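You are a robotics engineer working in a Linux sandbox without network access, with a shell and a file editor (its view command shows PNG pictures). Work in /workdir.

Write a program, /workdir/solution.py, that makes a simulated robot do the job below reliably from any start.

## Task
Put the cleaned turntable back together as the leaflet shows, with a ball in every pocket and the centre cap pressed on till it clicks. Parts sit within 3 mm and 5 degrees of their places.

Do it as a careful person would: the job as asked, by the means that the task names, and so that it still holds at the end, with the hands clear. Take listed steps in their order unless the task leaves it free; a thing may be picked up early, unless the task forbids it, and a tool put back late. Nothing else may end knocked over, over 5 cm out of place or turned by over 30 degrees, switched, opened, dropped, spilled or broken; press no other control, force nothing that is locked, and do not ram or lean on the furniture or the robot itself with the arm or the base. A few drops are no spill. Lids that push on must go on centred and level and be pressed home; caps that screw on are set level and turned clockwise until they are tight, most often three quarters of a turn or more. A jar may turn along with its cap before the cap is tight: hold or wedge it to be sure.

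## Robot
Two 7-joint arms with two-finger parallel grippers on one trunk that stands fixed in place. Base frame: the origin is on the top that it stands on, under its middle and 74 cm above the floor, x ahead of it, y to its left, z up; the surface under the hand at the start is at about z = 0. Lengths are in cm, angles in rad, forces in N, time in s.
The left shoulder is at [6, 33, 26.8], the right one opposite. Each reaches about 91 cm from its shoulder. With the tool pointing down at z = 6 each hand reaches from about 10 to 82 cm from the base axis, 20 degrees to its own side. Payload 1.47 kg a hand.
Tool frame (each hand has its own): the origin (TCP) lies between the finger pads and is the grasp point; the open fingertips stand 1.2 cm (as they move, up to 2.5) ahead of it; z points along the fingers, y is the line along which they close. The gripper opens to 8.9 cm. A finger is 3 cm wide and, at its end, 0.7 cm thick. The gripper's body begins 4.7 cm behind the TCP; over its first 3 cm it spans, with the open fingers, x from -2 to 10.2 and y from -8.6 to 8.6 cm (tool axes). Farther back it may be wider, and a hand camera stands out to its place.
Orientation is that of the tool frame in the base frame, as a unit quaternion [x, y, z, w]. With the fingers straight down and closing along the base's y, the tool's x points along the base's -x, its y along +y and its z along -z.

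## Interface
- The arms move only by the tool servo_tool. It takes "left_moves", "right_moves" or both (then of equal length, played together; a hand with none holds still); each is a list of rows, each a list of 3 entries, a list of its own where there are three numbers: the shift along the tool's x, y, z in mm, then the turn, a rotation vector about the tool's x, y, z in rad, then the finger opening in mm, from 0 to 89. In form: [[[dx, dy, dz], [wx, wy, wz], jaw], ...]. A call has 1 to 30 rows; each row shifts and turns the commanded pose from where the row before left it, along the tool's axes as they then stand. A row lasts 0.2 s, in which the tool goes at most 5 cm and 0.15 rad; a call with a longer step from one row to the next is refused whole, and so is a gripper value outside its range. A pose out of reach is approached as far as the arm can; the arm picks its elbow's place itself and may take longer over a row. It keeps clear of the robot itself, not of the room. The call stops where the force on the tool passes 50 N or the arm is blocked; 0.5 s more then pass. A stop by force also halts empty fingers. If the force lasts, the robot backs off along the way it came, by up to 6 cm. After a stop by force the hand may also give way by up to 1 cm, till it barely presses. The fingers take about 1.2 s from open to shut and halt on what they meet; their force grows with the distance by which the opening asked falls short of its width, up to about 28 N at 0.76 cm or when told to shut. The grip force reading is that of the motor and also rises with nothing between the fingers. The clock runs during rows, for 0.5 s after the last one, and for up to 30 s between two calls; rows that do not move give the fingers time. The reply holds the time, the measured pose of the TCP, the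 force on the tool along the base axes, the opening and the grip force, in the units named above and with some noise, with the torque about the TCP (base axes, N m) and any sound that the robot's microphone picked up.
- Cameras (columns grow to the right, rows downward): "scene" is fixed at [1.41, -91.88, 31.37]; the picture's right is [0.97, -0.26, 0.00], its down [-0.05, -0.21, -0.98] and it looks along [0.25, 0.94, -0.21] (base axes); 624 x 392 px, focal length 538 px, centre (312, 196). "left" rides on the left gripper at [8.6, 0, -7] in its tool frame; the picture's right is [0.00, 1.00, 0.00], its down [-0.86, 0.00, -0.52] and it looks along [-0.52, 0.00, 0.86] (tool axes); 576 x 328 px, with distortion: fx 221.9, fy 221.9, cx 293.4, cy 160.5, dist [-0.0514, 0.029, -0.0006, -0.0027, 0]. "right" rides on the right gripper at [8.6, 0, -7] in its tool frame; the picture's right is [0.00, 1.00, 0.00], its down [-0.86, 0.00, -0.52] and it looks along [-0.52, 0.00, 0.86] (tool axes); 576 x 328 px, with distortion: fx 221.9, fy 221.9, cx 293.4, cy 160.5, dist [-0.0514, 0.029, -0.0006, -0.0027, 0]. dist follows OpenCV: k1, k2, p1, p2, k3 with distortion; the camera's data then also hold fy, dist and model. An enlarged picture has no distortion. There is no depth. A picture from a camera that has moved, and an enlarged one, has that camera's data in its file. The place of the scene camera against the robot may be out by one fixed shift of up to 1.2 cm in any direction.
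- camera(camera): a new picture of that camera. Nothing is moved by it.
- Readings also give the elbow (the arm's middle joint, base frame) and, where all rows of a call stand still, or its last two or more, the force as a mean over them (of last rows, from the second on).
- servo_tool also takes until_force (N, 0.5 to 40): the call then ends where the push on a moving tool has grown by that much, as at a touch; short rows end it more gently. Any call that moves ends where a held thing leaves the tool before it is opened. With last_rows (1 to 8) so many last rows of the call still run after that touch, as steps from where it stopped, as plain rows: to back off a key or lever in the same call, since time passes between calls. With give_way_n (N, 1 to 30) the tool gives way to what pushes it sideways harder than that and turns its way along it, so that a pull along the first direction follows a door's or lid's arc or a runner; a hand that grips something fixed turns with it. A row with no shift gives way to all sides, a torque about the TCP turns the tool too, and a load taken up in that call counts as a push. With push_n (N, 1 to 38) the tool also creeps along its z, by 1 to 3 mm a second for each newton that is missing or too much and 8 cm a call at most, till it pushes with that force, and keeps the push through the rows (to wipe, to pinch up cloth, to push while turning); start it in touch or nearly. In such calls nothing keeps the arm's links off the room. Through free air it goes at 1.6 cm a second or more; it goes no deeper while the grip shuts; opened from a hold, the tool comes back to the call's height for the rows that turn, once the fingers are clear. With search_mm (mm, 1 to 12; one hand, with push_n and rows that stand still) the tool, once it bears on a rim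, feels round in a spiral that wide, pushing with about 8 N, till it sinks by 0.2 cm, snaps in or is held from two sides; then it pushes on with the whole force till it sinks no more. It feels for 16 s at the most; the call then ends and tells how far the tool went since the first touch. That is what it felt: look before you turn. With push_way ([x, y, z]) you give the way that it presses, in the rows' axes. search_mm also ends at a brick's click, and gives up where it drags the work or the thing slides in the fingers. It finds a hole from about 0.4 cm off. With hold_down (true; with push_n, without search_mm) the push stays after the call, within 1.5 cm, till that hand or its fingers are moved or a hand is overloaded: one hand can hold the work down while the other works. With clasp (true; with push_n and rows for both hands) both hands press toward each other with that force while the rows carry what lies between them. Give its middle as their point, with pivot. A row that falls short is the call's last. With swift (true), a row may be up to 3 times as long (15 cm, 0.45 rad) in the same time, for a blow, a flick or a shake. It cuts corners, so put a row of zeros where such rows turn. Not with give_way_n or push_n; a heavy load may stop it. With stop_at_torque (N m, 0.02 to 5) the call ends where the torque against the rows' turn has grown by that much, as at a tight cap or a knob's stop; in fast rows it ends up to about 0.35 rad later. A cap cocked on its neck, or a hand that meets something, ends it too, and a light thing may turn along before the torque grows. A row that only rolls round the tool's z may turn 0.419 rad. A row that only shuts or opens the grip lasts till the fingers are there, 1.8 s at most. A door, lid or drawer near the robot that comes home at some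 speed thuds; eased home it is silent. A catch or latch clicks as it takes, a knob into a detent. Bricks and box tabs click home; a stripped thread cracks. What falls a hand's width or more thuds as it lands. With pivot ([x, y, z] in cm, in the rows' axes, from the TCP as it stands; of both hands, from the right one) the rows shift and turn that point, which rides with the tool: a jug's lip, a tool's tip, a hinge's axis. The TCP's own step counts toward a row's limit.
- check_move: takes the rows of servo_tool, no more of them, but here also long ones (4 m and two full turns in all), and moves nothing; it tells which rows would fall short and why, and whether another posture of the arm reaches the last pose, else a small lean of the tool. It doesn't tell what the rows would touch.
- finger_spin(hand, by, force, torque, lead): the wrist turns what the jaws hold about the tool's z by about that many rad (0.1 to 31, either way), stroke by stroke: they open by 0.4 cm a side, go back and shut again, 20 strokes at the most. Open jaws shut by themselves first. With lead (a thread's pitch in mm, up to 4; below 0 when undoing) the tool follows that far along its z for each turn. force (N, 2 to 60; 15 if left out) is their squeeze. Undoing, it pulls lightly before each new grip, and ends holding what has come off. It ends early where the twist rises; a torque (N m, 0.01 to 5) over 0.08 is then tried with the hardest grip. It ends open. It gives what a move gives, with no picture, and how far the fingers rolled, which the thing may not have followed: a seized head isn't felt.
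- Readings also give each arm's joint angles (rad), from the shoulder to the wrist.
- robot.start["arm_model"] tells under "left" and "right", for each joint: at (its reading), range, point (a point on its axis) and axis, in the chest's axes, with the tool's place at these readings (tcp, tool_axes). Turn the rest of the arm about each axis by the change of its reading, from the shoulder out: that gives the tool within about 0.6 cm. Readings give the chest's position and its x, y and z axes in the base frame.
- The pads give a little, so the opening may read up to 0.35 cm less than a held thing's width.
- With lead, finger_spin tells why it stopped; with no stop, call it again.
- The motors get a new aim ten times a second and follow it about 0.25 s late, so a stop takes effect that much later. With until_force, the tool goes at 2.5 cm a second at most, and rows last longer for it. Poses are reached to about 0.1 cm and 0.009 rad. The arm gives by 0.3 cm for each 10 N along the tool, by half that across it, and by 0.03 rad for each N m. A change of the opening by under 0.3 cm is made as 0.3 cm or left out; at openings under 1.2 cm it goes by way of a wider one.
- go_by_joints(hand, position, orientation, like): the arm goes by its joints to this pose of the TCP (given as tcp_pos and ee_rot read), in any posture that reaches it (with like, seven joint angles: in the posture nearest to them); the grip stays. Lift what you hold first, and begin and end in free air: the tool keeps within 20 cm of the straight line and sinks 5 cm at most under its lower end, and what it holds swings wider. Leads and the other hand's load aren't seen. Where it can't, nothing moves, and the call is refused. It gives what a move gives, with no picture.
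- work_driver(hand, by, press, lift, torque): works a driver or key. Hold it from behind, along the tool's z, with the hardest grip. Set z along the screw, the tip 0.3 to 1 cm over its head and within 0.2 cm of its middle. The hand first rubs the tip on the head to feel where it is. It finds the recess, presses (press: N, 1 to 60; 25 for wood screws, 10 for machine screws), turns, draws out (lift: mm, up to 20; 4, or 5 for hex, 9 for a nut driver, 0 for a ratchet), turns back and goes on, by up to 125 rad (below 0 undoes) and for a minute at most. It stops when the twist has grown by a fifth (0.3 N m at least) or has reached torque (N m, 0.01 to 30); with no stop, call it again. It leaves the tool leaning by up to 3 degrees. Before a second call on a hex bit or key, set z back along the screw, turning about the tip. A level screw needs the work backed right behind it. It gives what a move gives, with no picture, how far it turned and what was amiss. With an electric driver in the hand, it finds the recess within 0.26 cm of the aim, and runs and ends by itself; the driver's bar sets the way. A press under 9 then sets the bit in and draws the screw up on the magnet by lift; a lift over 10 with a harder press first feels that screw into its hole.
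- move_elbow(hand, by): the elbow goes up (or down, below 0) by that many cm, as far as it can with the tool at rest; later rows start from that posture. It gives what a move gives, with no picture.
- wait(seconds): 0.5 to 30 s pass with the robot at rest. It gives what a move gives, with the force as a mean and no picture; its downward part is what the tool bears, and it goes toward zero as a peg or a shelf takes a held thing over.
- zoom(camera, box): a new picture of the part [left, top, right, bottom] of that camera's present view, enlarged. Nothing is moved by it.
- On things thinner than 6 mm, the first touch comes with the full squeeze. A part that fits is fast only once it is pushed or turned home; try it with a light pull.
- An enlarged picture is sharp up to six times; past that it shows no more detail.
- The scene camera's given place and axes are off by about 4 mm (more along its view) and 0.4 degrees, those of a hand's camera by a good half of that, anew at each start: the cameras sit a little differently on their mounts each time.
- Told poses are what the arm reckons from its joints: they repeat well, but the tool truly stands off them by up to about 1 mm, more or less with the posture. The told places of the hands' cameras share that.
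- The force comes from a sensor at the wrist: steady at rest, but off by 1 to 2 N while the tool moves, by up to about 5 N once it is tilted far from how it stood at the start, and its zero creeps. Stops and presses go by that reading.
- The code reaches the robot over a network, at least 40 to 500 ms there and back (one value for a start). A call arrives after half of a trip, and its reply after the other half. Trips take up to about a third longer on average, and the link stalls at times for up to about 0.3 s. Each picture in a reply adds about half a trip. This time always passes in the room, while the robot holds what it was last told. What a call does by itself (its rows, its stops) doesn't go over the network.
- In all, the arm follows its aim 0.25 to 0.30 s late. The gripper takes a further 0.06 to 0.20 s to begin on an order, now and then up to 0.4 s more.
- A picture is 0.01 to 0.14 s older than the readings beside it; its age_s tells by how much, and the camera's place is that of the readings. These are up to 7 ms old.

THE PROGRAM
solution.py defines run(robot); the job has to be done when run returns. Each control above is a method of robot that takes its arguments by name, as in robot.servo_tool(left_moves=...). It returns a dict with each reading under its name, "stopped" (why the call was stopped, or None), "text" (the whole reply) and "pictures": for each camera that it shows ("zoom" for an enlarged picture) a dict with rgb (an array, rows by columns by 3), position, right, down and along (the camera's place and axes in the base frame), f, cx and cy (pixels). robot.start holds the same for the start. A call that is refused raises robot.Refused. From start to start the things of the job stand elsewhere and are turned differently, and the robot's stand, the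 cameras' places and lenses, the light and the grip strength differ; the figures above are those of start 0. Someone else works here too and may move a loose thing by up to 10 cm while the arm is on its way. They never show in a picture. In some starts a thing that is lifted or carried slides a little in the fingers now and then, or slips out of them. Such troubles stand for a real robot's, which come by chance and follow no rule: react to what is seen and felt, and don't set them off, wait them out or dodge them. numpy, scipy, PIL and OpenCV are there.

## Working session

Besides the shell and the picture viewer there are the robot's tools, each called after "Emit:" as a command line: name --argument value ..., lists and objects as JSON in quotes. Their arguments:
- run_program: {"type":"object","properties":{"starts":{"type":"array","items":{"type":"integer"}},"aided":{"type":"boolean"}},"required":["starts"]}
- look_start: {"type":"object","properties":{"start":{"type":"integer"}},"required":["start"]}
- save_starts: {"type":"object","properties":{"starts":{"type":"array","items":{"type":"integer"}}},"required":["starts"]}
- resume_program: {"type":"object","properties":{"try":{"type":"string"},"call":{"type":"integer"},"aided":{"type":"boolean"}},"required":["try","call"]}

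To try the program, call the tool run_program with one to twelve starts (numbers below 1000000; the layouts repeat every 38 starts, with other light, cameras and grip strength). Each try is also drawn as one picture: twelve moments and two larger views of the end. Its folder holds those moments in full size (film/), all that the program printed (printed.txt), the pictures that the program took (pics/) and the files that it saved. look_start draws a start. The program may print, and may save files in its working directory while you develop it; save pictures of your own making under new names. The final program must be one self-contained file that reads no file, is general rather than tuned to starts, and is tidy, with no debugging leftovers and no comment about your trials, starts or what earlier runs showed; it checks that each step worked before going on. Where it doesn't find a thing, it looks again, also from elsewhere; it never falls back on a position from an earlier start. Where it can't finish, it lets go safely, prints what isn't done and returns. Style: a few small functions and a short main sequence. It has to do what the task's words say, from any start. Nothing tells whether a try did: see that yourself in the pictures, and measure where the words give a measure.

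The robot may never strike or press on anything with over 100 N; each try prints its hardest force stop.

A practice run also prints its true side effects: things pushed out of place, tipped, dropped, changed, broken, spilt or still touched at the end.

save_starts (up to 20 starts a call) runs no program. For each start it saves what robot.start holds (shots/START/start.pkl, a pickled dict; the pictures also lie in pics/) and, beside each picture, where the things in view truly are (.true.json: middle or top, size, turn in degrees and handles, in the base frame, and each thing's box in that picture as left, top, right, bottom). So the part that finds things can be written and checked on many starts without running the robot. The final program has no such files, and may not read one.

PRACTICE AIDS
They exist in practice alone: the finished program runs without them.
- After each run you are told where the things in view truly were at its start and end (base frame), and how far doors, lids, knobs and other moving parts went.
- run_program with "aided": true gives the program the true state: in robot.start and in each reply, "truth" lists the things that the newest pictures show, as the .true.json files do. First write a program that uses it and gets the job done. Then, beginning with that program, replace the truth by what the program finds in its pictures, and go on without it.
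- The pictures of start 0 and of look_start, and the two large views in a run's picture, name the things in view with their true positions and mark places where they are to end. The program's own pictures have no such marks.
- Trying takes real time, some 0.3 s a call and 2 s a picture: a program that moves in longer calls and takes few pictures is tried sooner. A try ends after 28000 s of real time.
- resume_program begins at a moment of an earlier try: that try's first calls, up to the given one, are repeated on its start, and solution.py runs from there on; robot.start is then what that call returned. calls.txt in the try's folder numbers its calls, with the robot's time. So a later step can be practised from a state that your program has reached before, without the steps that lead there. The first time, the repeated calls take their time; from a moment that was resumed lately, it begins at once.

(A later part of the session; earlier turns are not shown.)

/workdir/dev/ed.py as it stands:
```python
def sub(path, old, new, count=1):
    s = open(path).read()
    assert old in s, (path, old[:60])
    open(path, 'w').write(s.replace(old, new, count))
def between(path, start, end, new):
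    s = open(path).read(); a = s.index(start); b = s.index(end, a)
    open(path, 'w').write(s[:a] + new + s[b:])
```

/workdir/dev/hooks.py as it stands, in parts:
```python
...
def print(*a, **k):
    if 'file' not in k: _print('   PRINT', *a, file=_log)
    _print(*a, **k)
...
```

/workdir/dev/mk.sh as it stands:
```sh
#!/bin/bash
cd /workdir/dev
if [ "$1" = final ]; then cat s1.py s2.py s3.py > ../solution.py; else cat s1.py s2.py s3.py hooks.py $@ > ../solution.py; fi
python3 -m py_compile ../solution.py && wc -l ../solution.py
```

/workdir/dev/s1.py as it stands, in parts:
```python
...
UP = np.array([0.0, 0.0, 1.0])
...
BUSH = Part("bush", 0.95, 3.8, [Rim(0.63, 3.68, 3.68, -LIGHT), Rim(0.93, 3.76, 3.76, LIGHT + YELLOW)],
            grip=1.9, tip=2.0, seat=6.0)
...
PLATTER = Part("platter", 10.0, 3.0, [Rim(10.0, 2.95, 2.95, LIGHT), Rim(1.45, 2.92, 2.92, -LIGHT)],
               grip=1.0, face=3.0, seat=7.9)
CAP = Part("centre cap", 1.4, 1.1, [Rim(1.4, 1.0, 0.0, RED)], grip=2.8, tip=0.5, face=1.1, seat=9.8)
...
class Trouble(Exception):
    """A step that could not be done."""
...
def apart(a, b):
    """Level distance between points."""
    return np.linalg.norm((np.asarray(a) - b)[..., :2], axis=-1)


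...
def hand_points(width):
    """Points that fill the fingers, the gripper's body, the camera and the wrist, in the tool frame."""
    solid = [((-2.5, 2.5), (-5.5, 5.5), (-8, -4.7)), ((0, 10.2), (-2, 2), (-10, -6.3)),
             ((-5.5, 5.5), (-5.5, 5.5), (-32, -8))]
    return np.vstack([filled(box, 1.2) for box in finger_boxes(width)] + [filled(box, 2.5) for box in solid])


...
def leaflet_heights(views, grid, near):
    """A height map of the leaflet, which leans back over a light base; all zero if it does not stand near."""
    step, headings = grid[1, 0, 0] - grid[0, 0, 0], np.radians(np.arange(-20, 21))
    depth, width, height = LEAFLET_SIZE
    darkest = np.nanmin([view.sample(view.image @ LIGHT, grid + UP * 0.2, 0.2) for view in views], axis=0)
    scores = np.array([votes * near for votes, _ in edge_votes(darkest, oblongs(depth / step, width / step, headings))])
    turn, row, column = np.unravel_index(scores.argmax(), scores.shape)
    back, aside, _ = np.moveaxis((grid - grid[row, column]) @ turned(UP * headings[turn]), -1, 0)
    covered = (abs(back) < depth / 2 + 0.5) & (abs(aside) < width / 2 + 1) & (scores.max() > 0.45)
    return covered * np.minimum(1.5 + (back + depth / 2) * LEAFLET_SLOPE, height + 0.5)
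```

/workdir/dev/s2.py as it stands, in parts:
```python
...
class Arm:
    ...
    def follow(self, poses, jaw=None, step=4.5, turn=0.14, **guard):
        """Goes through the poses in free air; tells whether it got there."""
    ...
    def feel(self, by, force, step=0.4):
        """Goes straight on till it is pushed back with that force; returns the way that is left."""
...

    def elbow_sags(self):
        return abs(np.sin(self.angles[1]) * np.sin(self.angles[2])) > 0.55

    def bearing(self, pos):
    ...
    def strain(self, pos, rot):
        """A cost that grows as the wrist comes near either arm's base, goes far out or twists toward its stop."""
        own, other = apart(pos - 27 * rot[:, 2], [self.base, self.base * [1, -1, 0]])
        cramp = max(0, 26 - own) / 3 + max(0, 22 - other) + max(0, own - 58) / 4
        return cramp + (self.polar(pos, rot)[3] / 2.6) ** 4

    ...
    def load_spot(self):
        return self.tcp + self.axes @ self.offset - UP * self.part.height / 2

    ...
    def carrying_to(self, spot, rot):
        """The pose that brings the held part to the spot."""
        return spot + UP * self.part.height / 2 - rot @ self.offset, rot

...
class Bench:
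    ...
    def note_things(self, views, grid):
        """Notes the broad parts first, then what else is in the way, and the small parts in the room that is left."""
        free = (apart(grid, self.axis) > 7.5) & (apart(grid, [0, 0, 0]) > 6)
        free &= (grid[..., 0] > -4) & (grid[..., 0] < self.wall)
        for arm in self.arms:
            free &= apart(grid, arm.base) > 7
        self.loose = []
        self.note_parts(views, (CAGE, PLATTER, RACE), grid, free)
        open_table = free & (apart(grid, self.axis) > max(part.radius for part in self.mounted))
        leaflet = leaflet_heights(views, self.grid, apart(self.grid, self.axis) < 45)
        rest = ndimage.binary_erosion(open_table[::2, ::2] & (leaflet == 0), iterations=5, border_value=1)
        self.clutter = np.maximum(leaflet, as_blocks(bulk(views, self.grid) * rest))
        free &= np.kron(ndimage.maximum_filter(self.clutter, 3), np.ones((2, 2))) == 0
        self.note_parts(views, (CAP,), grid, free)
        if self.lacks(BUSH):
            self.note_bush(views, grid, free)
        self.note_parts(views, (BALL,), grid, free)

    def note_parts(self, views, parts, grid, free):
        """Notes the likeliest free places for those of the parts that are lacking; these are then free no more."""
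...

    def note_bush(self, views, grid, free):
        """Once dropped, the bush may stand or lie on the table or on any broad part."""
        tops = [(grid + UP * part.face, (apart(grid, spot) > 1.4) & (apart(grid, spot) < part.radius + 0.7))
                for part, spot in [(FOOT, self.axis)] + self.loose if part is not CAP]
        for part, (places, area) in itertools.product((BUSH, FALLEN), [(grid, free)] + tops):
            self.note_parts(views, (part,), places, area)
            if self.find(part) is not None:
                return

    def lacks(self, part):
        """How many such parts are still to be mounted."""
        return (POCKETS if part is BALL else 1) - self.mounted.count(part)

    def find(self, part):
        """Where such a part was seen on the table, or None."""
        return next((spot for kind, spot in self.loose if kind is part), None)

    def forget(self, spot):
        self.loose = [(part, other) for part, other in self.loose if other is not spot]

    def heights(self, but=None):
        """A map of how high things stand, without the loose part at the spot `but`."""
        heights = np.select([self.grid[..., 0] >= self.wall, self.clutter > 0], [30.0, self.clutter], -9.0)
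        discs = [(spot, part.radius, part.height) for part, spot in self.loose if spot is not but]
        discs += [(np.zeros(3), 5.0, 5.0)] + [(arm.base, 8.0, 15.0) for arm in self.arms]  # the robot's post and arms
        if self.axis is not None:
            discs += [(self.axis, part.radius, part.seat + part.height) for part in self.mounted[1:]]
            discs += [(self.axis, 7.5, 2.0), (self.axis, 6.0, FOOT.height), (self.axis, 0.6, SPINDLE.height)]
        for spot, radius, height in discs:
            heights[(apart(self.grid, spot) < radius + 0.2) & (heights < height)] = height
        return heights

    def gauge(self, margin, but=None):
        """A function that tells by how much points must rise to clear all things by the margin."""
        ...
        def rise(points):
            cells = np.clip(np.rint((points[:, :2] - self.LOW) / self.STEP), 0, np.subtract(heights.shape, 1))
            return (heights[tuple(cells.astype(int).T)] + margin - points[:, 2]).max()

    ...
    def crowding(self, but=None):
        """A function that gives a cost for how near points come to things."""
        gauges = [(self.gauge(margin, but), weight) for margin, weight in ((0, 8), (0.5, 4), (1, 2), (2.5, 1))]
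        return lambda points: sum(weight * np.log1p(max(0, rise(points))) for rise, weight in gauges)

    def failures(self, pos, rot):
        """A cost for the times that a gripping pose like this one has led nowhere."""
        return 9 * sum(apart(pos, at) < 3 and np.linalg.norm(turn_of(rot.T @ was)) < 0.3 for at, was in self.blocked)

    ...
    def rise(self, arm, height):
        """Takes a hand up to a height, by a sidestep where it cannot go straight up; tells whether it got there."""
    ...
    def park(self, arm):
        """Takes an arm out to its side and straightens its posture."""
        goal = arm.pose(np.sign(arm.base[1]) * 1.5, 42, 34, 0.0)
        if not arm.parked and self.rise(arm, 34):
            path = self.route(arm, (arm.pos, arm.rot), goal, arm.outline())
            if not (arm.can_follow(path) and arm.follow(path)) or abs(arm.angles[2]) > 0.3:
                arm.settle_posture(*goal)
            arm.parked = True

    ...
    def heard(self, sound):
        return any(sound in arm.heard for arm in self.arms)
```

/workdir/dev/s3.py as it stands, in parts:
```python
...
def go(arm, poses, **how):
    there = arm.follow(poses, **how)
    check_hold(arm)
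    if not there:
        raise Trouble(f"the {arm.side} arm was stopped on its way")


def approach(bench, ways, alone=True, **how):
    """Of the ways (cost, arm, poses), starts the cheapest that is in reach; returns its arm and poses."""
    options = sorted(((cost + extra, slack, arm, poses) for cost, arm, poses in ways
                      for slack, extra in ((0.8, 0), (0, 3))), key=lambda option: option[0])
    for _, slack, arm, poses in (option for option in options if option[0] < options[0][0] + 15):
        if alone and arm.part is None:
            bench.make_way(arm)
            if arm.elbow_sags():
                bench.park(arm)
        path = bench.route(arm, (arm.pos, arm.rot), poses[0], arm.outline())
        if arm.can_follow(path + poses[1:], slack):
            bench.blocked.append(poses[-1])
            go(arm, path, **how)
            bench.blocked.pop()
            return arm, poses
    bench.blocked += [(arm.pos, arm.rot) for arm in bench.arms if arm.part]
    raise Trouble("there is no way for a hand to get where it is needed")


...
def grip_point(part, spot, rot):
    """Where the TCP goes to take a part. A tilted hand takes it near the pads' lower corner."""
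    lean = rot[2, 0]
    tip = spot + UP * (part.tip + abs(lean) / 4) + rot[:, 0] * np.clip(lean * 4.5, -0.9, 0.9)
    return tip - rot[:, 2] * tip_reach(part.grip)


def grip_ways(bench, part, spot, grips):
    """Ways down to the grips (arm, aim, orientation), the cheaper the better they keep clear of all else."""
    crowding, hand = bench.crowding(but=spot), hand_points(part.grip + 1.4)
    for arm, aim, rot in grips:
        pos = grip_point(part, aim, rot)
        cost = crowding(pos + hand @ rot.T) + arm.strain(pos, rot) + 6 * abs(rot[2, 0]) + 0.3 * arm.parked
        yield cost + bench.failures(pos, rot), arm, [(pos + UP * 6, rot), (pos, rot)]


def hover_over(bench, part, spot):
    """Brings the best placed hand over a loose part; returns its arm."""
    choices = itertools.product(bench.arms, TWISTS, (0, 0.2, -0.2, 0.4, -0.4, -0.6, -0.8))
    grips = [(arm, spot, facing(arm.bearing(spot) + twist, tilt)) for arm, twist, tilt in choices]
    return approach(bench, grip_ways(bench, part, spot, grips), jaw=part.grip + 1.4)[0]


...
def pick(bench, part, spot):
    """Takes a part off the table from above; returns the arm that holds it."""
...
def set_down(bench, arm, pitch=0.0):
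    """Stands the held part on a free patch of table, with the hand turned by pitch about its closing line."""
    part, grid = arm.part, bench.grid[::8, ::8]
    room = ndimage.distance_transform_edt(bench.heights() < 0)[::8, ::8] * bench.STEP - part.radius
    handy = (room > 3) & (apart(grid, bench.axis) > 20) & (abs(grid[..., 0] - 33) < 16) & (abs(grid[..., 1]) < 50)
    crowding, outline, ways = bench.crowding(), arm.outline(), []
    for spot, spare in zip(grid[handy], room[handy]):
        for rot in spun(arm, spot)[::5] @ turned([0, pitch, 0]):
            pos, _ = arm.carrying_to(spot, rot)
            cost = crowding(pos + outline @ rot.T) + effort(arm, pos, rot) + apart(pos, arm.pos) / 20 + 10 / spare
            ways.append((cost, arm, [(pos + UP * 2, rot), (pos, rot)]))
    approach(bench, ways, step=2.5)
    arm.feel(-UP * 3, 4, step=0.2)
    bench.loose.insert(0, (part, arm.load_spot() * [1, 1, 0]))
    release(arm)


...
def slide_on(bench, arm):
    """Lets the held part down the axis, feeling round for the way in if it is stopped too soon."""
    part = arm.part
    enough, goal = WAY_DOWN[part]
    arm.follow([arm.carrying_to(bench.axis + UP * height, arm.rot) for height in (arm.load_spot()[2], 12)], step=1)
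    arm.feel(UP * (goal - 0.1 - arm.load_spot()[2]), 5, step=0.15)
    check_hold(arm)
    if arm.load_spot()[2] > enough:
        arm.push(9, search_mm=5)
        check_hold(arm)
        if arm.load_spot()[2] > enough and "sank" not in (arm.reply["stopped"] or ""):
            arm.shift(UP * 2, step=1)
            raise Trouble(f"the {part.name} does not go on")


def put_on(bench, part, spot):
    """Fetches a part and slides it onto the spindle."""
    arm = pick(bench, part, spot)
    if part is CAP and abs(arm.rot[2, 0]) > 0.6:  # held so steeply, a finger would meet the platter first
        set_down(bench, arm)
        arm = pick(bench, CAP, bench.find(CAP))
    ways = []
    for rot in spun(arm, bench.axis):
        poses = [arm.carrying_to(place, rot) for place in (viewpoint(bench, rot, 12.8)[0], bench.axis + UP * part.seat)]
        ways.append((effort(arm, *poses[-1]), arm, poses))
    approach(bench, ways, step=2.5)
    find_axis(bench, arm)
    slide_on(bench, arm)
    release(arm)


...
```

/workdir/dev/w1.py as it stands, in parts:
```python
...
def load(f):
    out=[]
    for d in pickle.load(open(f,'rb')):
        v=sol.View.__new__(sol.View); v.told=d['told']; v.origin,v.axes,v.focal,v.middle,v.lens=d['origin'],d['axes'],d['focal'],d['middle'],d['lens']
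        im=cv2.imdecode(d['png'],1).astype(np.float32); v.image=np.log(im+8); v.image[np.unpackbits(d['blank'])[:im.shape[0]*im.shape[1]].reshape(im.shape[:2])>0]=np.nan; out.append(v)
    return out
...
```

```bash
cd /workdir; python3 - <<'E'
import re,glob,numpy as np,collections
rows=collections.defaultdict(list)
for f in glob.glob('runs/03[89]_*/log.txt')+glob.glob('runs/04[0157]_*/log.txt'):
    for l in open(f):
        if 'SURVEY' in l:
            for n,x,y in re.findall(r"\('(\w+)', \(([-\d.]+), ([-\d.]+)\)\)",l): rows[n].append((float(x),float(y),f.split('/')[1]))
for n,v in rows.items():
    v=sorted(set(v),reverse=True); print(n,len(v),v[:6])
E
python3 - <<'E'
import json,glob,collections
best=collections.defaultdict(list)
for f in glob.glob('/workdir/shots/*/**/*.true.json',recursive=True):
    d=json.load(open(f)); d=d if isinstance(d,list) else d.get('things') or d.get('truth')
    for t in d: best[t['name']].append(t['centre'][0])
for n in ('steel ball','centre cap','brass bush','ball cage','top race','turntable platter','leaflet'): print(n,min(best[n]),max(best[n]))
E
python3 - <<'E'
import pickle,glob,numpy as np
out=[]
for f in glob.glob('/workdir/runs/04[0157]_*/v*_*.pkl'):
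    if not f.endswith(('platter.pkl','foot.pkl','spindle.pkl','cage.pkl','ball.pkl','cap.pkl','race.pkl','bush.pkl')): continue
    d=pickle.load(open(f,'rb')); s=d.get('state')
    if s: out.append((f.split('/')[3],f.split('/')[4],d['hand'],np.array(s[d['hand']+'_joint angles'])))
q3=np.array([abs(o[3][2]) for o in out]); print(len(out),np.histogram(q3,[0,.3,.6,.9,1.2,1.5,2,2.5,3.2]))
for o in out:
    if abs(o[3][2])>1.9: print(*o)
E
```

```text
cage 92 [(31.75, -14.0, '041_start133'), (28.5, -3.0, '039_start102'), (28.25, -25.75, '041_start149'), (28.25, -25.75, '040_start111'), (28.0, -4.75, '045_start207'), (28.0, -22.0, '039_start103')]
platter 93 [(50.75, -0.5, '045_start204'), (48.0, 36.5, '045_start204'), (47.5, 36.25, '045_start204'), (47.0, 35.75, '047_start204'), (47.0, 35.75, '045_start204'), (46.5, 35.5, '047_start242')]
race 86 [(46.5, 14.0, '040_start111'), (46.25, 27.25, '039_start101'), (46.0, 34.0, '045_start207'), (46.0, 33.75, '039_start99'), (46.0, 27.25, '039_start101'), (45.25, 34.25, '040_start112')]
cap 97 [(73.75, 13.25, '047_start185'), (73.75, 3.75, '047_start185'), (73.5, 10.5, '047_start185'), (51.0, 43.0, '040_start118'), (49.75, 3.0, '040_start120'), (49.5, 2.75, '047_start158')]
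bush 89 [(50.5, -8.5, '038_start41'), (50.5, -21.0, '047_start159'), (50.5, -21.25, '047_start159'), (50.25, -7.25, '039_start105'), (50.25, -7.5, '041_start143'), (49.75, 12.25, '040_start112')]
ball 827 [(79.5, 17.5, '039_start104'), (64.75, -12.0, '039_start102'), (64.25, -12.25, '039_start102'), (61.25, -10.5, '039_start110'), (61.0, -5.75, '047_start185'), (60.75, -5.75, '047_start185')]
steel ball 8.2 64.9
centre cap 2.8 51.2
brass bush 11.9 50.6
ball cage 4.8 28.6
top race 16.4 46.3
turntable platter 18.7 46.5
leaflet 51.6 63.5
1526 (array([ 69, 202, 430, 399, 159, 157, 103,   7]), array([0. , 0.3, 0.6, 0.9, 1.2, 1.5, 2. , 2.5, 3.2]))
040_start116 v022_cage.pkl left [-0.984 -0.885  1.967  1.735  1.021  1.321  0.644]
040_start116 v041_ball.pkl right [-2.073 -0.597  2.206  1.941  0.614  0.916 -1.196]
040_start112 v013_foot.pkl right [-1.37  -0.473  2.239  1.539  0.379  1.312 -1.545]
040_start112 v011_foot.pkl right [-1.248 -0.661  2.091  1.682  0.614  1.168 -0.387]
040_start112 v012_foot.pkl right [-1.257 -0.41   2.244  1.888  0.377  1.016 -1.545]
040_start142 v013_foot.pkl right [-0.923 -0.391  1.986  1.735  0.374  1.26  -1.566]
040_start142 v012_foot.pkl right [-0.799 -0.339  1.977  2.059  0.377  0.974 -1.55 ]
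040_start142 v035_ball.pkl left [-1.07  -0.419  1.913  2.267  0.318  0.909 -0.977]
040_start115 v027_cage.pkl right [-1.239  0.565  2.122  2.454 -0.548  1.07   0.157]
041_start133 v036_cage.pkl right [-0.998  0.056  1.953  2.208 -0.065  0.958 -0.234]
041_start133 v022_cage.pkl right [-2.039  1.082  2.133  2.951 -0.771  1.316  0.867]
041_start133 v035_ball.pkl right [-1.772 -0.389  1.925  2.297  0.532  0.778 -0.131]
047_start185 v013_foot.pkl right [-1.388 -0.464  2.264  1.538  0.367  1.311 -1.532]
047_start185 v011_foot.pkl right [-1.248 -0.653  2.096  1.688  0.609  1.161 -0.384]
047_start185 v012_foot.pkl right [-1.281 -0.4    2.271  1.885  0.363  1.019 -1.532]
047_start185 v039_cage.pkl left [-1.801  0.808  2.309  2.639 -0.613  1.19  -0.625]
047_start185 v029_ball.pkl left [-1.47  -0.269  1.974  2.349  0.379  0.724 -0.284]
047_start185 v027_cage.pkl left [-1.792  0.883  2.372  2.702 -0.611  1.222  0.241]
045_start207 v013_foot.pkl right [-1.396 -0.461  2.279  1.538  0.356  1.309 -1.532]
045_start207 v011_foot.pkl right [-1.264 -0.634  2.124  1.696  0.586  1.145 -0.37 ]
045_start207 v012_foot.pkl right [-1.292 -0.396  2.286  1.885  0.349  1.018 -1.529]
045_start211 v024_cage.pkl left [-1.58   0.599  2.391  2.588 -0.463  1.061 -0.754]
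045_start211 v026_ball.pkl left [-1.707 -0.206  2.421  2.293  0.213  0.702  0.37 ]
045_start211 v030_cage.pkl left [-1.581  0.548  2.379  2.557 -0.431  1.04  -1.054]
045_start211 v023_foot.pkl left [-1.431  0.572  2.131  2.543 -0.339  0.974 -1.443]
045_start211 v029_ball.pkl left [-1.564 -0.468  2.155  2.112  0.532  0.838 -2.719]
045_start211 v027_cage.pkl left [-1.686  0.592  2.613  2.648 -0.335  1.045  0.581]
041_start119 v024_cage.pkl left [-1.442  0.628  2.241  2.538 -0.543  1.093  0.159]
041_start119 v032_ball.pkl left [-1.44  -0.372  2.339  2.133  0.386  0.784 -0.539]
041_start119 v030_cage.pkl left [-1.555  0.487  2.271  2.485 -0.433  1.026 -0.78 ]
041_start119 v047_ball.pkl left [-1.429  0.637  2.361  2.918 -0.614  0.812  0.447]
041_start119 v045_cage.pkl left [-1.361  0.682  2.159  2.512 -0.616  1.134 -0.066]
041_start119 v023_foot.pkl left [-1.587  0.705  2.264  2.716 -0.665  0.822  0.176]
041_start119 v033_cage.pkl left [-1.463  0.576  2.309  2.541 -0.478  1.059  0.686]
041_start119 v029_ball.pkl left [-1.285 -0.564  2.283  1.934  0.545  0.895  0.154]
041_start119 v027_cage.pkl left [-1.443  0.62   2.248  2.534 -0.539  1.091  0.161]
045_start203 v013_foot.pkl right [-1.18  -0.351  2.046  1.742  0.332  1.25  -1.534]
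045_start203 v026_ball.pkl left [-1.365 -0.946  1.915  1.84   0.888  0.965  0.546]
045_start203 v038_ball.pkl right [-1.117  0.281  1.983  2.615 -0.412  0.686  0.569]
045_start203 v011_foot.pkl right [-1.117 -0.571  1.957  1.876  0.597  1.112 -0.407]
045_start203 v012_foot.pkl right [-1.103 -0.276  2.082  2.065  0.298  0.96  -1.497]
045_start203 v039_cage.pkl right [-0.965 -0.311  1.937  2.026  0.342  1.026  0.312]
040_start107 v013_foot.pkl right [-1.401 -0.468  2.276  1.531  0.365  1.312 -1.529]
040_start107 v011_foot.pkl right [-1.258 -0.656  2.103  1.681  0.606  1.162 -0.382]
040_start107 v012_foot.pkl right [-1.297 -0.398  2.288  1.883  0.356  1.014 -1.524]
041_start180 v013_foot.pkl right [-0.925 -0.398  1.983  1.724  0.38   1.274 -1.566]
041_start180 v056_ball.pkl right [-0.428 -0.506  1.937  2.279  0.571  0.611  0.428]
041_start180 v036_cage.pkl right [-1.197 -0.318  2.272  1.908  0.284  1.042 -1.581]
041_start180 v032_foot.pkl right [-0.756 -0.414  1.922  2.025  0.463  1.011  0.225]
041_start180 v012_foot.pkl right [-0.826 -0.347  2.002  2.039  0.38   0.99  -1.555]
041_start180 v039_cage.pkl left [-1.384  1.279  2.218  2.707 -0.871  1.55  -1.396]
041_start180 v035_ball.pkl right [-1.471 -0.599  2.363  1.84   0.52   0.922 -1.635]
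047_start160 v013_foot.pkl right [-1.407 -0.466  2.283  1.527  0.365  1.307 -1.532]
047_start160 v011_foot.pkl right [-1.281 -0.648  2.131  1.672  0.592  1.157 -0.374]
047_start160 v012_foot.pkl right [-1.295 -0.408  2.283  1.874  0.365  1.018 -1.532]
041_start143 v013_foot.pkl right [-1.386 -0.466  2.264  1.539  0.367  1.309 -1.536]
041_start143 v024_cage.pkl left [-1.874  0.813  2.463  2.714 -0.518  1.169  0.452]
041_start143 v026_ball.pkl left [-1.581 -0.246  2.215  2.297  0.304  0.724  0.038]
041_start143 v044_ball.pkl right [-0.813 -0.421  2.018  2.224  0.539  0.803 -2.211]
041_start143 v022_cage.pkl left [-1.316 -0.243  2.616  2.204  0.183  0.737 -0.133]
041_start143 v030_cage.pkl left [-1.73   0.937  2.299  2.686 -0.684  1.269  0.009]
041_start143 v011_foot.pkl right [-1.26  -0.646  2.115  1.686  0.593  1.157 -0.372]
041_start143 v021_spindle.pkl left [-1.929  0.733  2.403  2.655 -0.518  1.131 -0.714]
041_start143 v012_foot.pkl right [-1.274 -0.398  2.265  1.888  0.361  1.016 -1.532]
041_start143 v023_foot.pkl left [-1.918  0.749  2.463  2.758 -0.51   1.077  0.422]
041_start143 v020_foot.pkl left [-1.869  0.717  2.335  2.641 -0.56   1.108 -0.946]
041_start143 v027_cage.pkl left [-1.871  0.827  2.466  2.724 -0.525  1.175  0.464]
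047_start174 v033_cage.pkl right [-1.862  0.93   2.4    2.733 -0.602  1.25   1.424]
041_start149 v020_foot.pkl left [-1.143  0.401  2.114  2.41  -0.408  0.988  1.178]
041_start129 v024_cage.pkl left [-1.262  0.555  2.189  2.478 -0.511  1.07   1.553]
041_start129 v038_ball.pkl right [-1.415 -0.23   2.154  2.327  0.293  0.709  1.342]
041_start129 v036_cage.pkl right [-1.131 -0.019  2.159  2.173  0.019  0.956  0.824]
041_start129 v023_foot.pkl left [-1.223  0.475  2.039  2.464 -0.279  0.96   1.583]
041_start129 v039_cage.pkl right [-1.215  0.038  2.211  2.213 -0.038  0.948  0.311]
041_start129 v035_ball.pkl right [-1.833 -0.682  1.967  2.033  0.782  0.979  1.55 ]
047_start159 v053_ball.pkl left [-1.203 -0.466  2.068  2.164  0.564  0.827 -0.92 ]
041_start146 v019_bush.pkl left [-0.822 -0.433  1.962  2.182  0.539  0.862 -0.396]
041_start146 v022_cage.pkl left [-1.042 -0.813  2.089  1.74   0.791  1.082  0.293]
041_start146 v033_cage.pkl right [-0.965 -0.079  2.033  2.142  0.086  0.969 -0.351]
040_start118 v013_foot.pkl right [-1.382 -0.463  2.26   1.543  0.367  1.307 -1.534]
040_start118 v011_foot.pkl right [-1.264 -0.646  2.115  1.681  0.595  1.162 -0.37 ]
040_start118 v012_foot.pkl right [-1.272 -0.4    2.265  1.888  0.361  1.018 -1.531]
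047_start242 v044_ball.pkl right [-2.26   0.93   2.068  2.902 -0.946  1.056  0.689]
047_start242 v030_cage.pkl right [-1.22   0.52   2.15   2.447 -0.499  1.056  0.695]
047_start242 v041_ball.pkl right [-2.079 -0.342  2.192  2.22   0.403  0.757  2.313]
047_start242 v045_cage.pkl right [-1.098  0.703  2.028  2.431 -0.684  1.166  0.271]
047_start242 v039_cage.pkl right [-1.414  0.389  2.337  2.452 -0.337  0.99   0.85 ]
047_start242 v042_cage.pkl right [-1.609  0.22   2.553  2.377 -0.147  0.955  1.508]
041_start138 v044_ball.pkl right [-1.97   1.098  1.967  2.866 -0.733  1.459  0.878]
041_start138 v055_cap.pkl right [-1.682 -0.653  2.424  1.709  0.682  1.101 -2.297]
041_start138 v057_cap.pkl right [-1.19   0.168  2.292  2.306 -0.155  0.956 -1.004]
041_start138 v056_platter.pkl right [-1.199  0.098  2.206  2.334  0.159  0.848 -1.555]
041_start138 v042_cage.pkl right [-0.702  0.522  1.963  2.351 -0.555  1.079  0.44 ]
040_start111 v048_cage.pkl right [-1.508  0.157  2.363  2.309 -0.134  0.946 -0.747]
040_start111 v044_ball.pkl right [-1.962 -0.724  1.991  1.96   0.796  1.007  1.81 ]
040_start111 v047_ball.pkl right [-1.365  0.26   2.538  2.724 -0.241  0.646  0.178]
040_start111 v021_spindle.pkl left [-1.157  0.414  2.131  2.398 -0.408  1.014  1.183]
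040_start111 v045_cage.pkl right [-1.604  0.18   2.501  2.342 -0.134  0.949 -0.176]
040_start111 v020_foot.pkl left [-1.148  0.391  2.117  2.4   -0.403  0.995  1.175]
040_start123 v048_cage.pkl right [-1.339 -0.07   2.217  2.135  0.068  0.963 -1.168]
040_start123 v038_ball.pkl right [-2.002 -0.876  1.941  1.833  1.133  1.161  1.351]
040_start123 v022_cage.pkl left [-0.983 -0.204  2.494  2.403 -0.361  0.251  0.916]
040_start123 v047_ball.pkl right [-0.838 -0.195  2.145  2.36   0.258  0.691  0.07 ]
040_start123 v021_spindle.pkl left [-1.393  0.653  2.208  2.525 -0.571  1.119  0.19 ]
040_start123 v041_ball.pkl right [-1.248  0.49   2.016  2.707 -0.654  0.775  0.744]
040_start123 v023_foot.pkl left [-1.295  0.836  2.253  2.766 -1.152  1.028  1.503]
040_start123 v020_foot.pkl left [-1.393  0.648  2.194  2.545 -0.588  1.093  0.187]
041_start154 v048_cage.pkl right [-1.468 -0.096  2.499  2.093  0.073  0.977 -0.895]
041_start154 v038_ball.pkl right [-1.957 -0.436  2.059  2.199  0.543  0.806 -0.394]
041_start154 v044_ball.pkl right [-2.032 -0.726  2.093  1.854  0.96   1.091  1.161]
041_start154 v036_cage.pkl right [-0.864 -0.106  1.99   2.135  0.117  0.965  0.476]
041_start154 v022_cage.pkl left [-1.021 -0.852  2.016  1.728  0.983  1.292  0.661]
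041_start154 v047_ball.pkl right [-1.084 -0.01   2.538  2.484  0.01   0.648  0.253]
041_start154 v041_ball.pkl right [-1.983 -0.705  2.068  1.915  0.745  0.99   1.07 ]
041_start154 v045_cage.pkl right [-1.276 -0.051  2.353  2.147  0.042  0.956 -0.318]
041_start154 v056_platter.pkl right [-0.813 -0.288  1.918  2.121  0.339  0.948  0.593]
041_start154 v039_cage.pkl right [-0.962 -0.106  2.086  2.121  0.112  0.97   0.478]
041_start154 v042_cage.pkl right [-0.908 -0.271  2.019  2.025  0.293  1.012  1.164]
047_start203 v013_foot.pkl right [-1.171 -0.356  2.039  1.744  0.333  1.246 -1.529]
047_start203 v026_ball.pkl left [-1.363 -0.951  1.913  1.84   0.892  0.963  0.545]
047_start203 v011_foot.pkl right [-1.108 -0.574  1.951  1.883  0.6    1.101 -0.41 ]
047_start203 v012_foot.pkl right [-1.091 -0.281  2.072  2.066  0.302  0.955 -1.494]
040_start113 v030_cage.pkl right [-1.847  0.813  2.403  2.688 -0.555  1.182  1.927]
040_start108 v019_bush.pkl left [-0.819 -0.429  1.958  2.194  0.541  0.852 -0.393]
040_start108 v022_cage.pkl left [-1.147 -0.702  2.248  1.761  0.637  1.004 -0.401]
041_start125 v047_ball.pkl right [-0.518 -0.304  2.03   2.306  0.403  0.745 -0.297]
041_start125 v035_ball.pkl left [-1.009 -0.326  1.998  2.299  0.44   0.75  -0.063]
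041_start125 v027_cage.pkl left [-1.628  0.883  2.361  2.7   -0.616  1.222 -0.335]
041_start135 v048_cage.pkl right [-0.894  0.194  1.923  2.255 -0.218  0.963 -0.677]
041_start135 v024_cage.pkl left [-1.522  0.653  2.335  2.59  -0.513  1.094 -0.716]
041_start135 v038_ball.pkl right [-2.262  0.937  2.051  2.896 -0.951  1.068  0.175]
041_start135 v036_cage.pkl right [-1.107  0.169  2.175  2.286 -0.171  0.965 -0.15 ]
041_start135 v030_cage.pkl left [-1.587  0.604  2.548  2.637 -0.375  1.061  0.908]
041_start135 v023_foot.pkl left [-1.489  0.679  2.154  2.62  -0.436  0.951 -1.121]
041_start135 v033_cage.pkl left [-1.337  0.768  2.196  2.564 -0.651  1.185 -0.592]
041_start135 v029_ball.pkl left [-1.618 -0.222  2.328  2.295  0.253  0.709  0.072]
041_start135 v052_cap.pkl left [-0.955 -0.506  1.918  2.222  0.653  0.85  -0.469]
041_start135 v027_cage.pkl left [-1.499  0.611  2.304  2.559 -0.504  1.079 -0.995]
```

```bash
cd /workdir; grep -n -B6 -A8 "cost 33.8" runs/039_start96/log.txt | cut -c1-330; grep -H "WAY.*hover_over" runs/03[89]_*/log.txt runs/04[0157]_*/log.txt | awk '$5>8' | cut -c1-130; sed -n 92,106p runs/047_start159/log.txt | cut -c1-220; cat dev/drop2.py
```

```text
60-55 t=133.3 l [33.53, -13.04, 24.93] F [0.2, 0.3, -0.7] w 8.88 g 0.1 travel<calibrate<get_ready  
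61-56 zoom left pic 18 calibrate<get_ready
62-   SEE foot [ 33.6  -13.13   0.  ] off [ 0.1  -0.13] dr=-0.036 q=1.00 s=0.72 TRUE d=[0.   0.13] z=0.0 tilt=0 z0 0.0
63-   FIX [-0.24  0.01 -0.24] [-0.    0.07  0.  ]
64-   SURVEY [ 33.75 -13.     0.  ] [('cage', (27.0, -43.0)), ('platter', (21.25, 11.5)), ('race', (45.0, 3.75)), ('cap', (22.0, -10.75)), ('bush', (14.25, -21.75)), ('bush', (36.75, 69.0)), ('ball', (52.75, -39.25)), ('ball', (43.5, -22.75)), ('ball', (37.0, -53.25)), ('ball', (54.25, -50.75)), ('ball', (50.0, -32.25)), ('ball'
65-59 t=150.1 l [36.88, 69.04, 8.91] F [0.1, 0.3, -0.6] w 3.19 g 0.0 go<approach<approach<hover_over<stand_up<mount  
66:   WAY left cost 33.8 best 33.8 polar [0.52 0.   0.  ] hover_over
67-60 zoom left pic 19 stand_up<mount
68-   LIE None TRUE d=[-22.55 -90.7 ] z=0.0 tilt=0 [82.0]
69-   PRINT Once more, as the fallen bush is not where it was seen.
70-62 t=153.3 l [36.9, 68.95, 34.07] F [-0.2, 0.2, -0.7] w 3.19 g 0.0 rise<park<let_go  
71-64 t=157.2 l [9.08, 74.95, 34.11] F [0.2, -0.1, -0.8] w 3.19 g 0.0 park<let_go  
72-65 t=158.7 l [8.95, 74.88, 34.02] F [0.1, 0.3, -0.3] w 3.19 g 0.0 settle_posture<park<let_go  
73-66 t=165.0 l [29.01, 52.04, 35.05] F [-0.1, 0.6, -0.5] w 8.83 g 0.1 travel<survey  
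74-67 camera left pic 20 survey
runs/039_start96/log.txt:   WAY left cost 33.8 best 33.8 polar [0.52 0.   0.  ] hover_over
runs/040_start120/log.txt:   WAY right cost 12.1 best 7.5 polar [0.  0.4 0. ] hover_over
runs/041_start129/log.txt:   WAY left cost 8.9 best 7.4 polar [2.6 0.  0. ] hover_over
runs/041_start144/log.txt:   WAY right cost 9.2 best 9.2 polar [ 2.59 -0.2   0.  ] hover_over
runs/047_start158/log.txt:   WAY right cost 12.1 best 7.5 polar [0.  0.4 0. ] hover_over
runs/047_start185/log.txt:   WAY right cost 36.9 best 36.9 polar [0. 0. 0.] hover_over
runs/047_start185/log.txt:   WAY left cost 9.0 best 9.0 polar [-0.79  0.2   0.  ] hover_over
85 t=194.9 r [9.0, -74.91, 34.05] F [0.1, 0.4, 0.3] w 7.05 g 0.1 settle_posture<park<make_way<approach<approach<hover_over<pi  
86 check l (row 8: the arm would meet the other arm; short by 21.2 cm a
87 check l (row 8: the arm would meet the other arm; short by 21.1 cm a
88 check l (row 8: the arm would meet the other arm; short by 24.6 cm a
89 check l (row 8: the arm would meet the other arm; short by 20.7 cm a
92 t=202.8 r [18.6, -21.25, 9.17] F [0.5, 0.6, -0.4] w 4.12 g 0.1 go<approach<approach<hover_over<pick<put_on<mount  
   WAY right cost 2.3 best 1.7 polar [0.  0.4 0. ] hover_over
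93 zoom right pic 22 pick<put_on<mount
   SEE cage [ 18.44 -21.36   0.  ] off [-0.06 -0.11] dr=0.073 q=0.97 s=0.58 TRUE d=[0.26 0.16] z=0.0 tilt=0 z0 0.0
94 t=204.9 r [18.54, -21.24, 8.2] F [0.3, 0.4, -0.3] w 4.12 g 0.0 take<pick<put_on<mount  
95 t=208.6 r [18.54, -21.26, 3.29] F [0.7, 0.3, 0.7] w 4.12 g 0.0 feel<take<pick<put_on<mount stopped in row 13 (right hand): TOUCH 
96 t=209.9 r [18.59, -21.24, 3.39] F [0.5, 0.1, 3.4] w 2.79 g 28.0 set_jaw<take<pick<put_on<mount  
97 t=211.1 r [18.59, -21.3, 4.79] F [0.5, 0.2, -1.2] w 2.79 g 26.7 go<take<pick<put_on<mount  
   PRINT Once more, as the cage has to be laid flat first.
100 t=214.2 r [29.11, -32.63, 6.07] F [0.3, -0.2, -0.7] w 0.0 g 14.7 go<approach<approach<set_down<let_go stopped in row 9 (right hand): the held thing left the tool 

_slide_on, _dropped = slide_on, set()
def slide_on(bench, arm):
    part = arm.part
    if part in (BUSH,) and part not in _dropped:
        _dropped.add(part); rng = np.random.default_rng(int(abs(arm.tcp[0]) * 1e4) % 100000)
        off = spokes(1, rng.uniform(0, 6.28))[0] * rng.uniform(1.5, 9 if bench.axis[1] > 5 else 5)
        arm.follow([arm.carrying_to(bench.axis + off + UP * 12.8, arm.rot)], step=2)
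        L('   FORCED DROP', part.name, off)
        arm.set_jaw(part.grip + 0.6); arm.set_jaw(0); check_hold(arm)
    return _slide_on(bench, arm)
_persist = persist
def persist(bench, step, part):
    if part is CAGE: raise Trouble('the test ends here')
    return _persist(bench, step, part)
```

```bash
cd /workdir; python3 - <<'E'
import pickle,glob,numpy as np
out=[]
for f in glob.glob('/workdir/runs/03[89]_*/v*_*.pkl')+glob.glob('/workdir/runs/04[0157]_*/v*_*.pkl'):
    if not f.endswith(('platter.pkl','foot.pkl','spindle.pkl','cage.pkl','ball.pkl','cap.pkl','race.pkl','bush.pkl')): continue
    d=pickle.load(open(f,'rb')); s=d.get('state')
    if s: out.append((f.split('/')[3],f.split('/')[4],d['hand'],np.array(s[d['hand']+'_joint angles'])))
print(len(out))
for o in sorted(out,key=lambda o:o[:2]):
    if abs(o[3][4])>1.6 or o[3][5]<0.15: print(*o)
E
cd dev; python3 - <<'E'
from ed import sub
sub('s1.py','''    covered = (abs(back) < depth / 2 + 0.5) &''','''    covered = (back > -depth / 2 - 0.5) &''')
sub('s1.py','''"""A height map of the leaflet, which leans back over a light base; all zero if it does not stand near."""''',
 '''"""A height map of the leaflet, which leans back over a light base, and of what it hides; zero if none is near."""''')
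sub('s2.py','''    def elbow_sags(self):
        return abs(np.sin(self.angles[1]) * np.sin(self.angles[2])) > 0.55
''','''    def awry(self):
        """Whether the elbow sags to one side or the wrist has folded over."""
        return abs(np.sin(self.angles[1]) * np.sin(self.angles[2])) > 0.55 or abs(self.angles[4]) > 2
''')
sub('s3.py','arm.elbow_sags()','arm.awry()')
sub('s2.py','or abs(arm.angles[2]) > 0.3:','or abs(arm.angles[[2, 4]]).max() > 0.3:')
sub('s2.py','''        self.note_parts(views, (CAP,), grid, free)
        if self.lacks(BUSH):''','''        if not self.heard("snap"):
            self.note_cap(views, grid, free)
        if self.lacks(BUSH):''')
sub('s2.py','''    def note_bush(self, views, grid, free):''','''    def note_cap(self, views, grid, free):
        """The cap may have been dropped on the mounted platter; in the very middle of that it is loose no more."""
        if PLATTER in self.mounted:
            top = grid + UP * (PLATTER.seat + PLATTER.face)
            self.note_parts(views, (CAP,), top, apart(grid, self.axis) < PLATTER.radius)
        if self.find(CAP) is None:
            self.note_parts(views, (CAP,), grid, free)
        elif apart(self.find(CAP), self.axis) < 0.5:
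            self.forget(self.find(CAP))

    def note_bush(self, views, grid, free):''')
sub('s2.py','discs = [(spot, part.radius, part.height) for','discs = [(spot, part.radius, spot[2] + part.height) for')
sub('s3.py','''    crowding, hand = bench.crowding(but=spot), hand_points(part.grip + 1.4)
    for arm, aim, rot in grips:
        pos = grip_point(part, aim, rot)
        cost = crowding(pos + hand @ rot.T) + arm.strain(pos, rot) + 6 * abs(rot[2, 0]) + 0.3 * arm.parked
        yield cost + bench.failures(pos, rot), arm, [(pos + UP * 6, rot), (pos, rot)]
''','''    crowding, rise, hand = bench.crowding(but=spot), bench.gauge(0, but=spot), hand_points(part.grip + 1.4)
    for arm, aim, rot in grips:
        pos = grip_point(part, aim, rot)
        points = pos + hand @ rot.T
        if rise(points) < 4:
            cost = crowding(points) + arm.strain(pos, rot) + 6 * abs(rot[2, 0]) + 0.3 * arm.parked
            yield cost + bench.failures(pos, rot), arm, [(pos + UP * 6, rot), (pos, rot)]
''')
sub('s3.py','''    return approach(bench, grip_ways(bench, part, spot, grips), jaw=part.grip + 1.4)[0]
''','''    ways = list(grip_ways(bench, part, spot, grips))
    if not ways:
        bench.misses.append((part, spot))
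    return approach(bench, ways, jaw=part.grip + 1.4)[0]
''')
sub('s3.py','''    if part is CAP and abs(arm.rot[2, 0]) > 0.6:  # held so steeply, a finger would meet the platter first
        set_down(bench, arm)
        arm = pick(bench, CAP, bench.find(CAP))
''','''    if part is CAP and abs(arm.rot[2, 0]) > 0.6:  # held so steeply, a finger would meet the platter first
        raise Trouble("the cap has to be laid where a level hand can take it first")
''')
sub('s3.py','''    arm.follow([arm.carrying_to(bench.axis + UP * height, arm.rot) for height in (arm.load_spot()[2], 12)], step=1)
''','''    go(arm, [arm.carrying_to(bench.axis + UP * height, arm.rot) for height in (arm.load_spot()[2], 12)], step=1)
''')
sub('s3.py','arm.feel(-UP * 3, 4, step=0.2)','arm.feel(-UP * 3, 4, step=0.1)')
E
./mk.sh final; awk 'length>120' ../solution.py
```

```text
2118
038_start41 v055_cap.pkl right [ 0.808  0.356  0.677  2.272 -1.859  0.604  2.19 ]
045_start203 v055_cap.pkl right [ 0.801  0.419  0.726  2.206 -1.628  0.853  2.232]
047_start158 v035_ball.pkl right [-0.396 -0.005  0.51   2.684  0.     0.063  0.   ]
047_start185 v055_cap.pkl right [ 0.586  0.431  0.75   2.192 -2.559  0.204  2.278]
047_start185 v056_cap.pkl right [ 1.374  0.38  -0.154  1.97  -3.068 -0.796  2.813]
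047_start185 v057_platter.pkl right [ 1.227  0.998 -0.607  0.843 -2.639 -1.422  2.079]
047_start203 v055_cap.pkl right [ 0.808  0.421  0.721  2.201 -1.616  0.855  2.224]
1223 ../solution.py
```

```bash
cd /workdir; ls dev; wc -l solution.py dev/s1.py dev/s2.py dev/s3.py; cat dev/mk.sh
```

```text
ctx.py
drop.py
drop2.py
e1.py
e2.py
e3.py
e4.py
ed.py
final_a.py
hooks.py
k1.py
k2.py
k3.py
k4.py
k5.py
k6.py
lb.py
lb2.py
ld.py
mk.sh
mkres.py
p1.py
p2.py
platstat.py
quick.py
res.py
s1.py
s1_old.py
s1_v2.py
s1_v3.py
s1_v4.py
s1_v5.py
s1_v6.py
s1_v7.py
s2.py
s2_old.py
s2_v2.py
s2_v3.py
s2_v4.py
s2_v5.py
s2_v6.py
s2_v7.py
s3.py
s3_old.py
s3_v2.py
s3_v3.py
s3_v4.py
s3_v5.py
s3_v6.py
s3_v7.py
sumlog.py
t1.py
t2.py
t3.py
t4.py
t5.py
t6.py
t7.py
w1.py
w10.py
w11.py
w12.py
w13.py
w14.py
w2.py
w3.py
w4.py
w5.py
w6.py
w7.py
w8.py
w9.py
x.py
x1.py
x2.py
y.py
  1223 solution.py
   341 dev/s1.py
   384 dev/s2.py
   498 dev/s3.py
  2446 total
#!/bin/bash
cd /workdir/dev
if [ "$1" = final ]; then cat s1.py s2.py s3.py > ../solution.py; else cat s1.py s2.py s3.py hooks.py $@ > ../solution.py; fi
python3 -m py_compile ../solution.py && wc -l ../solution.py
```

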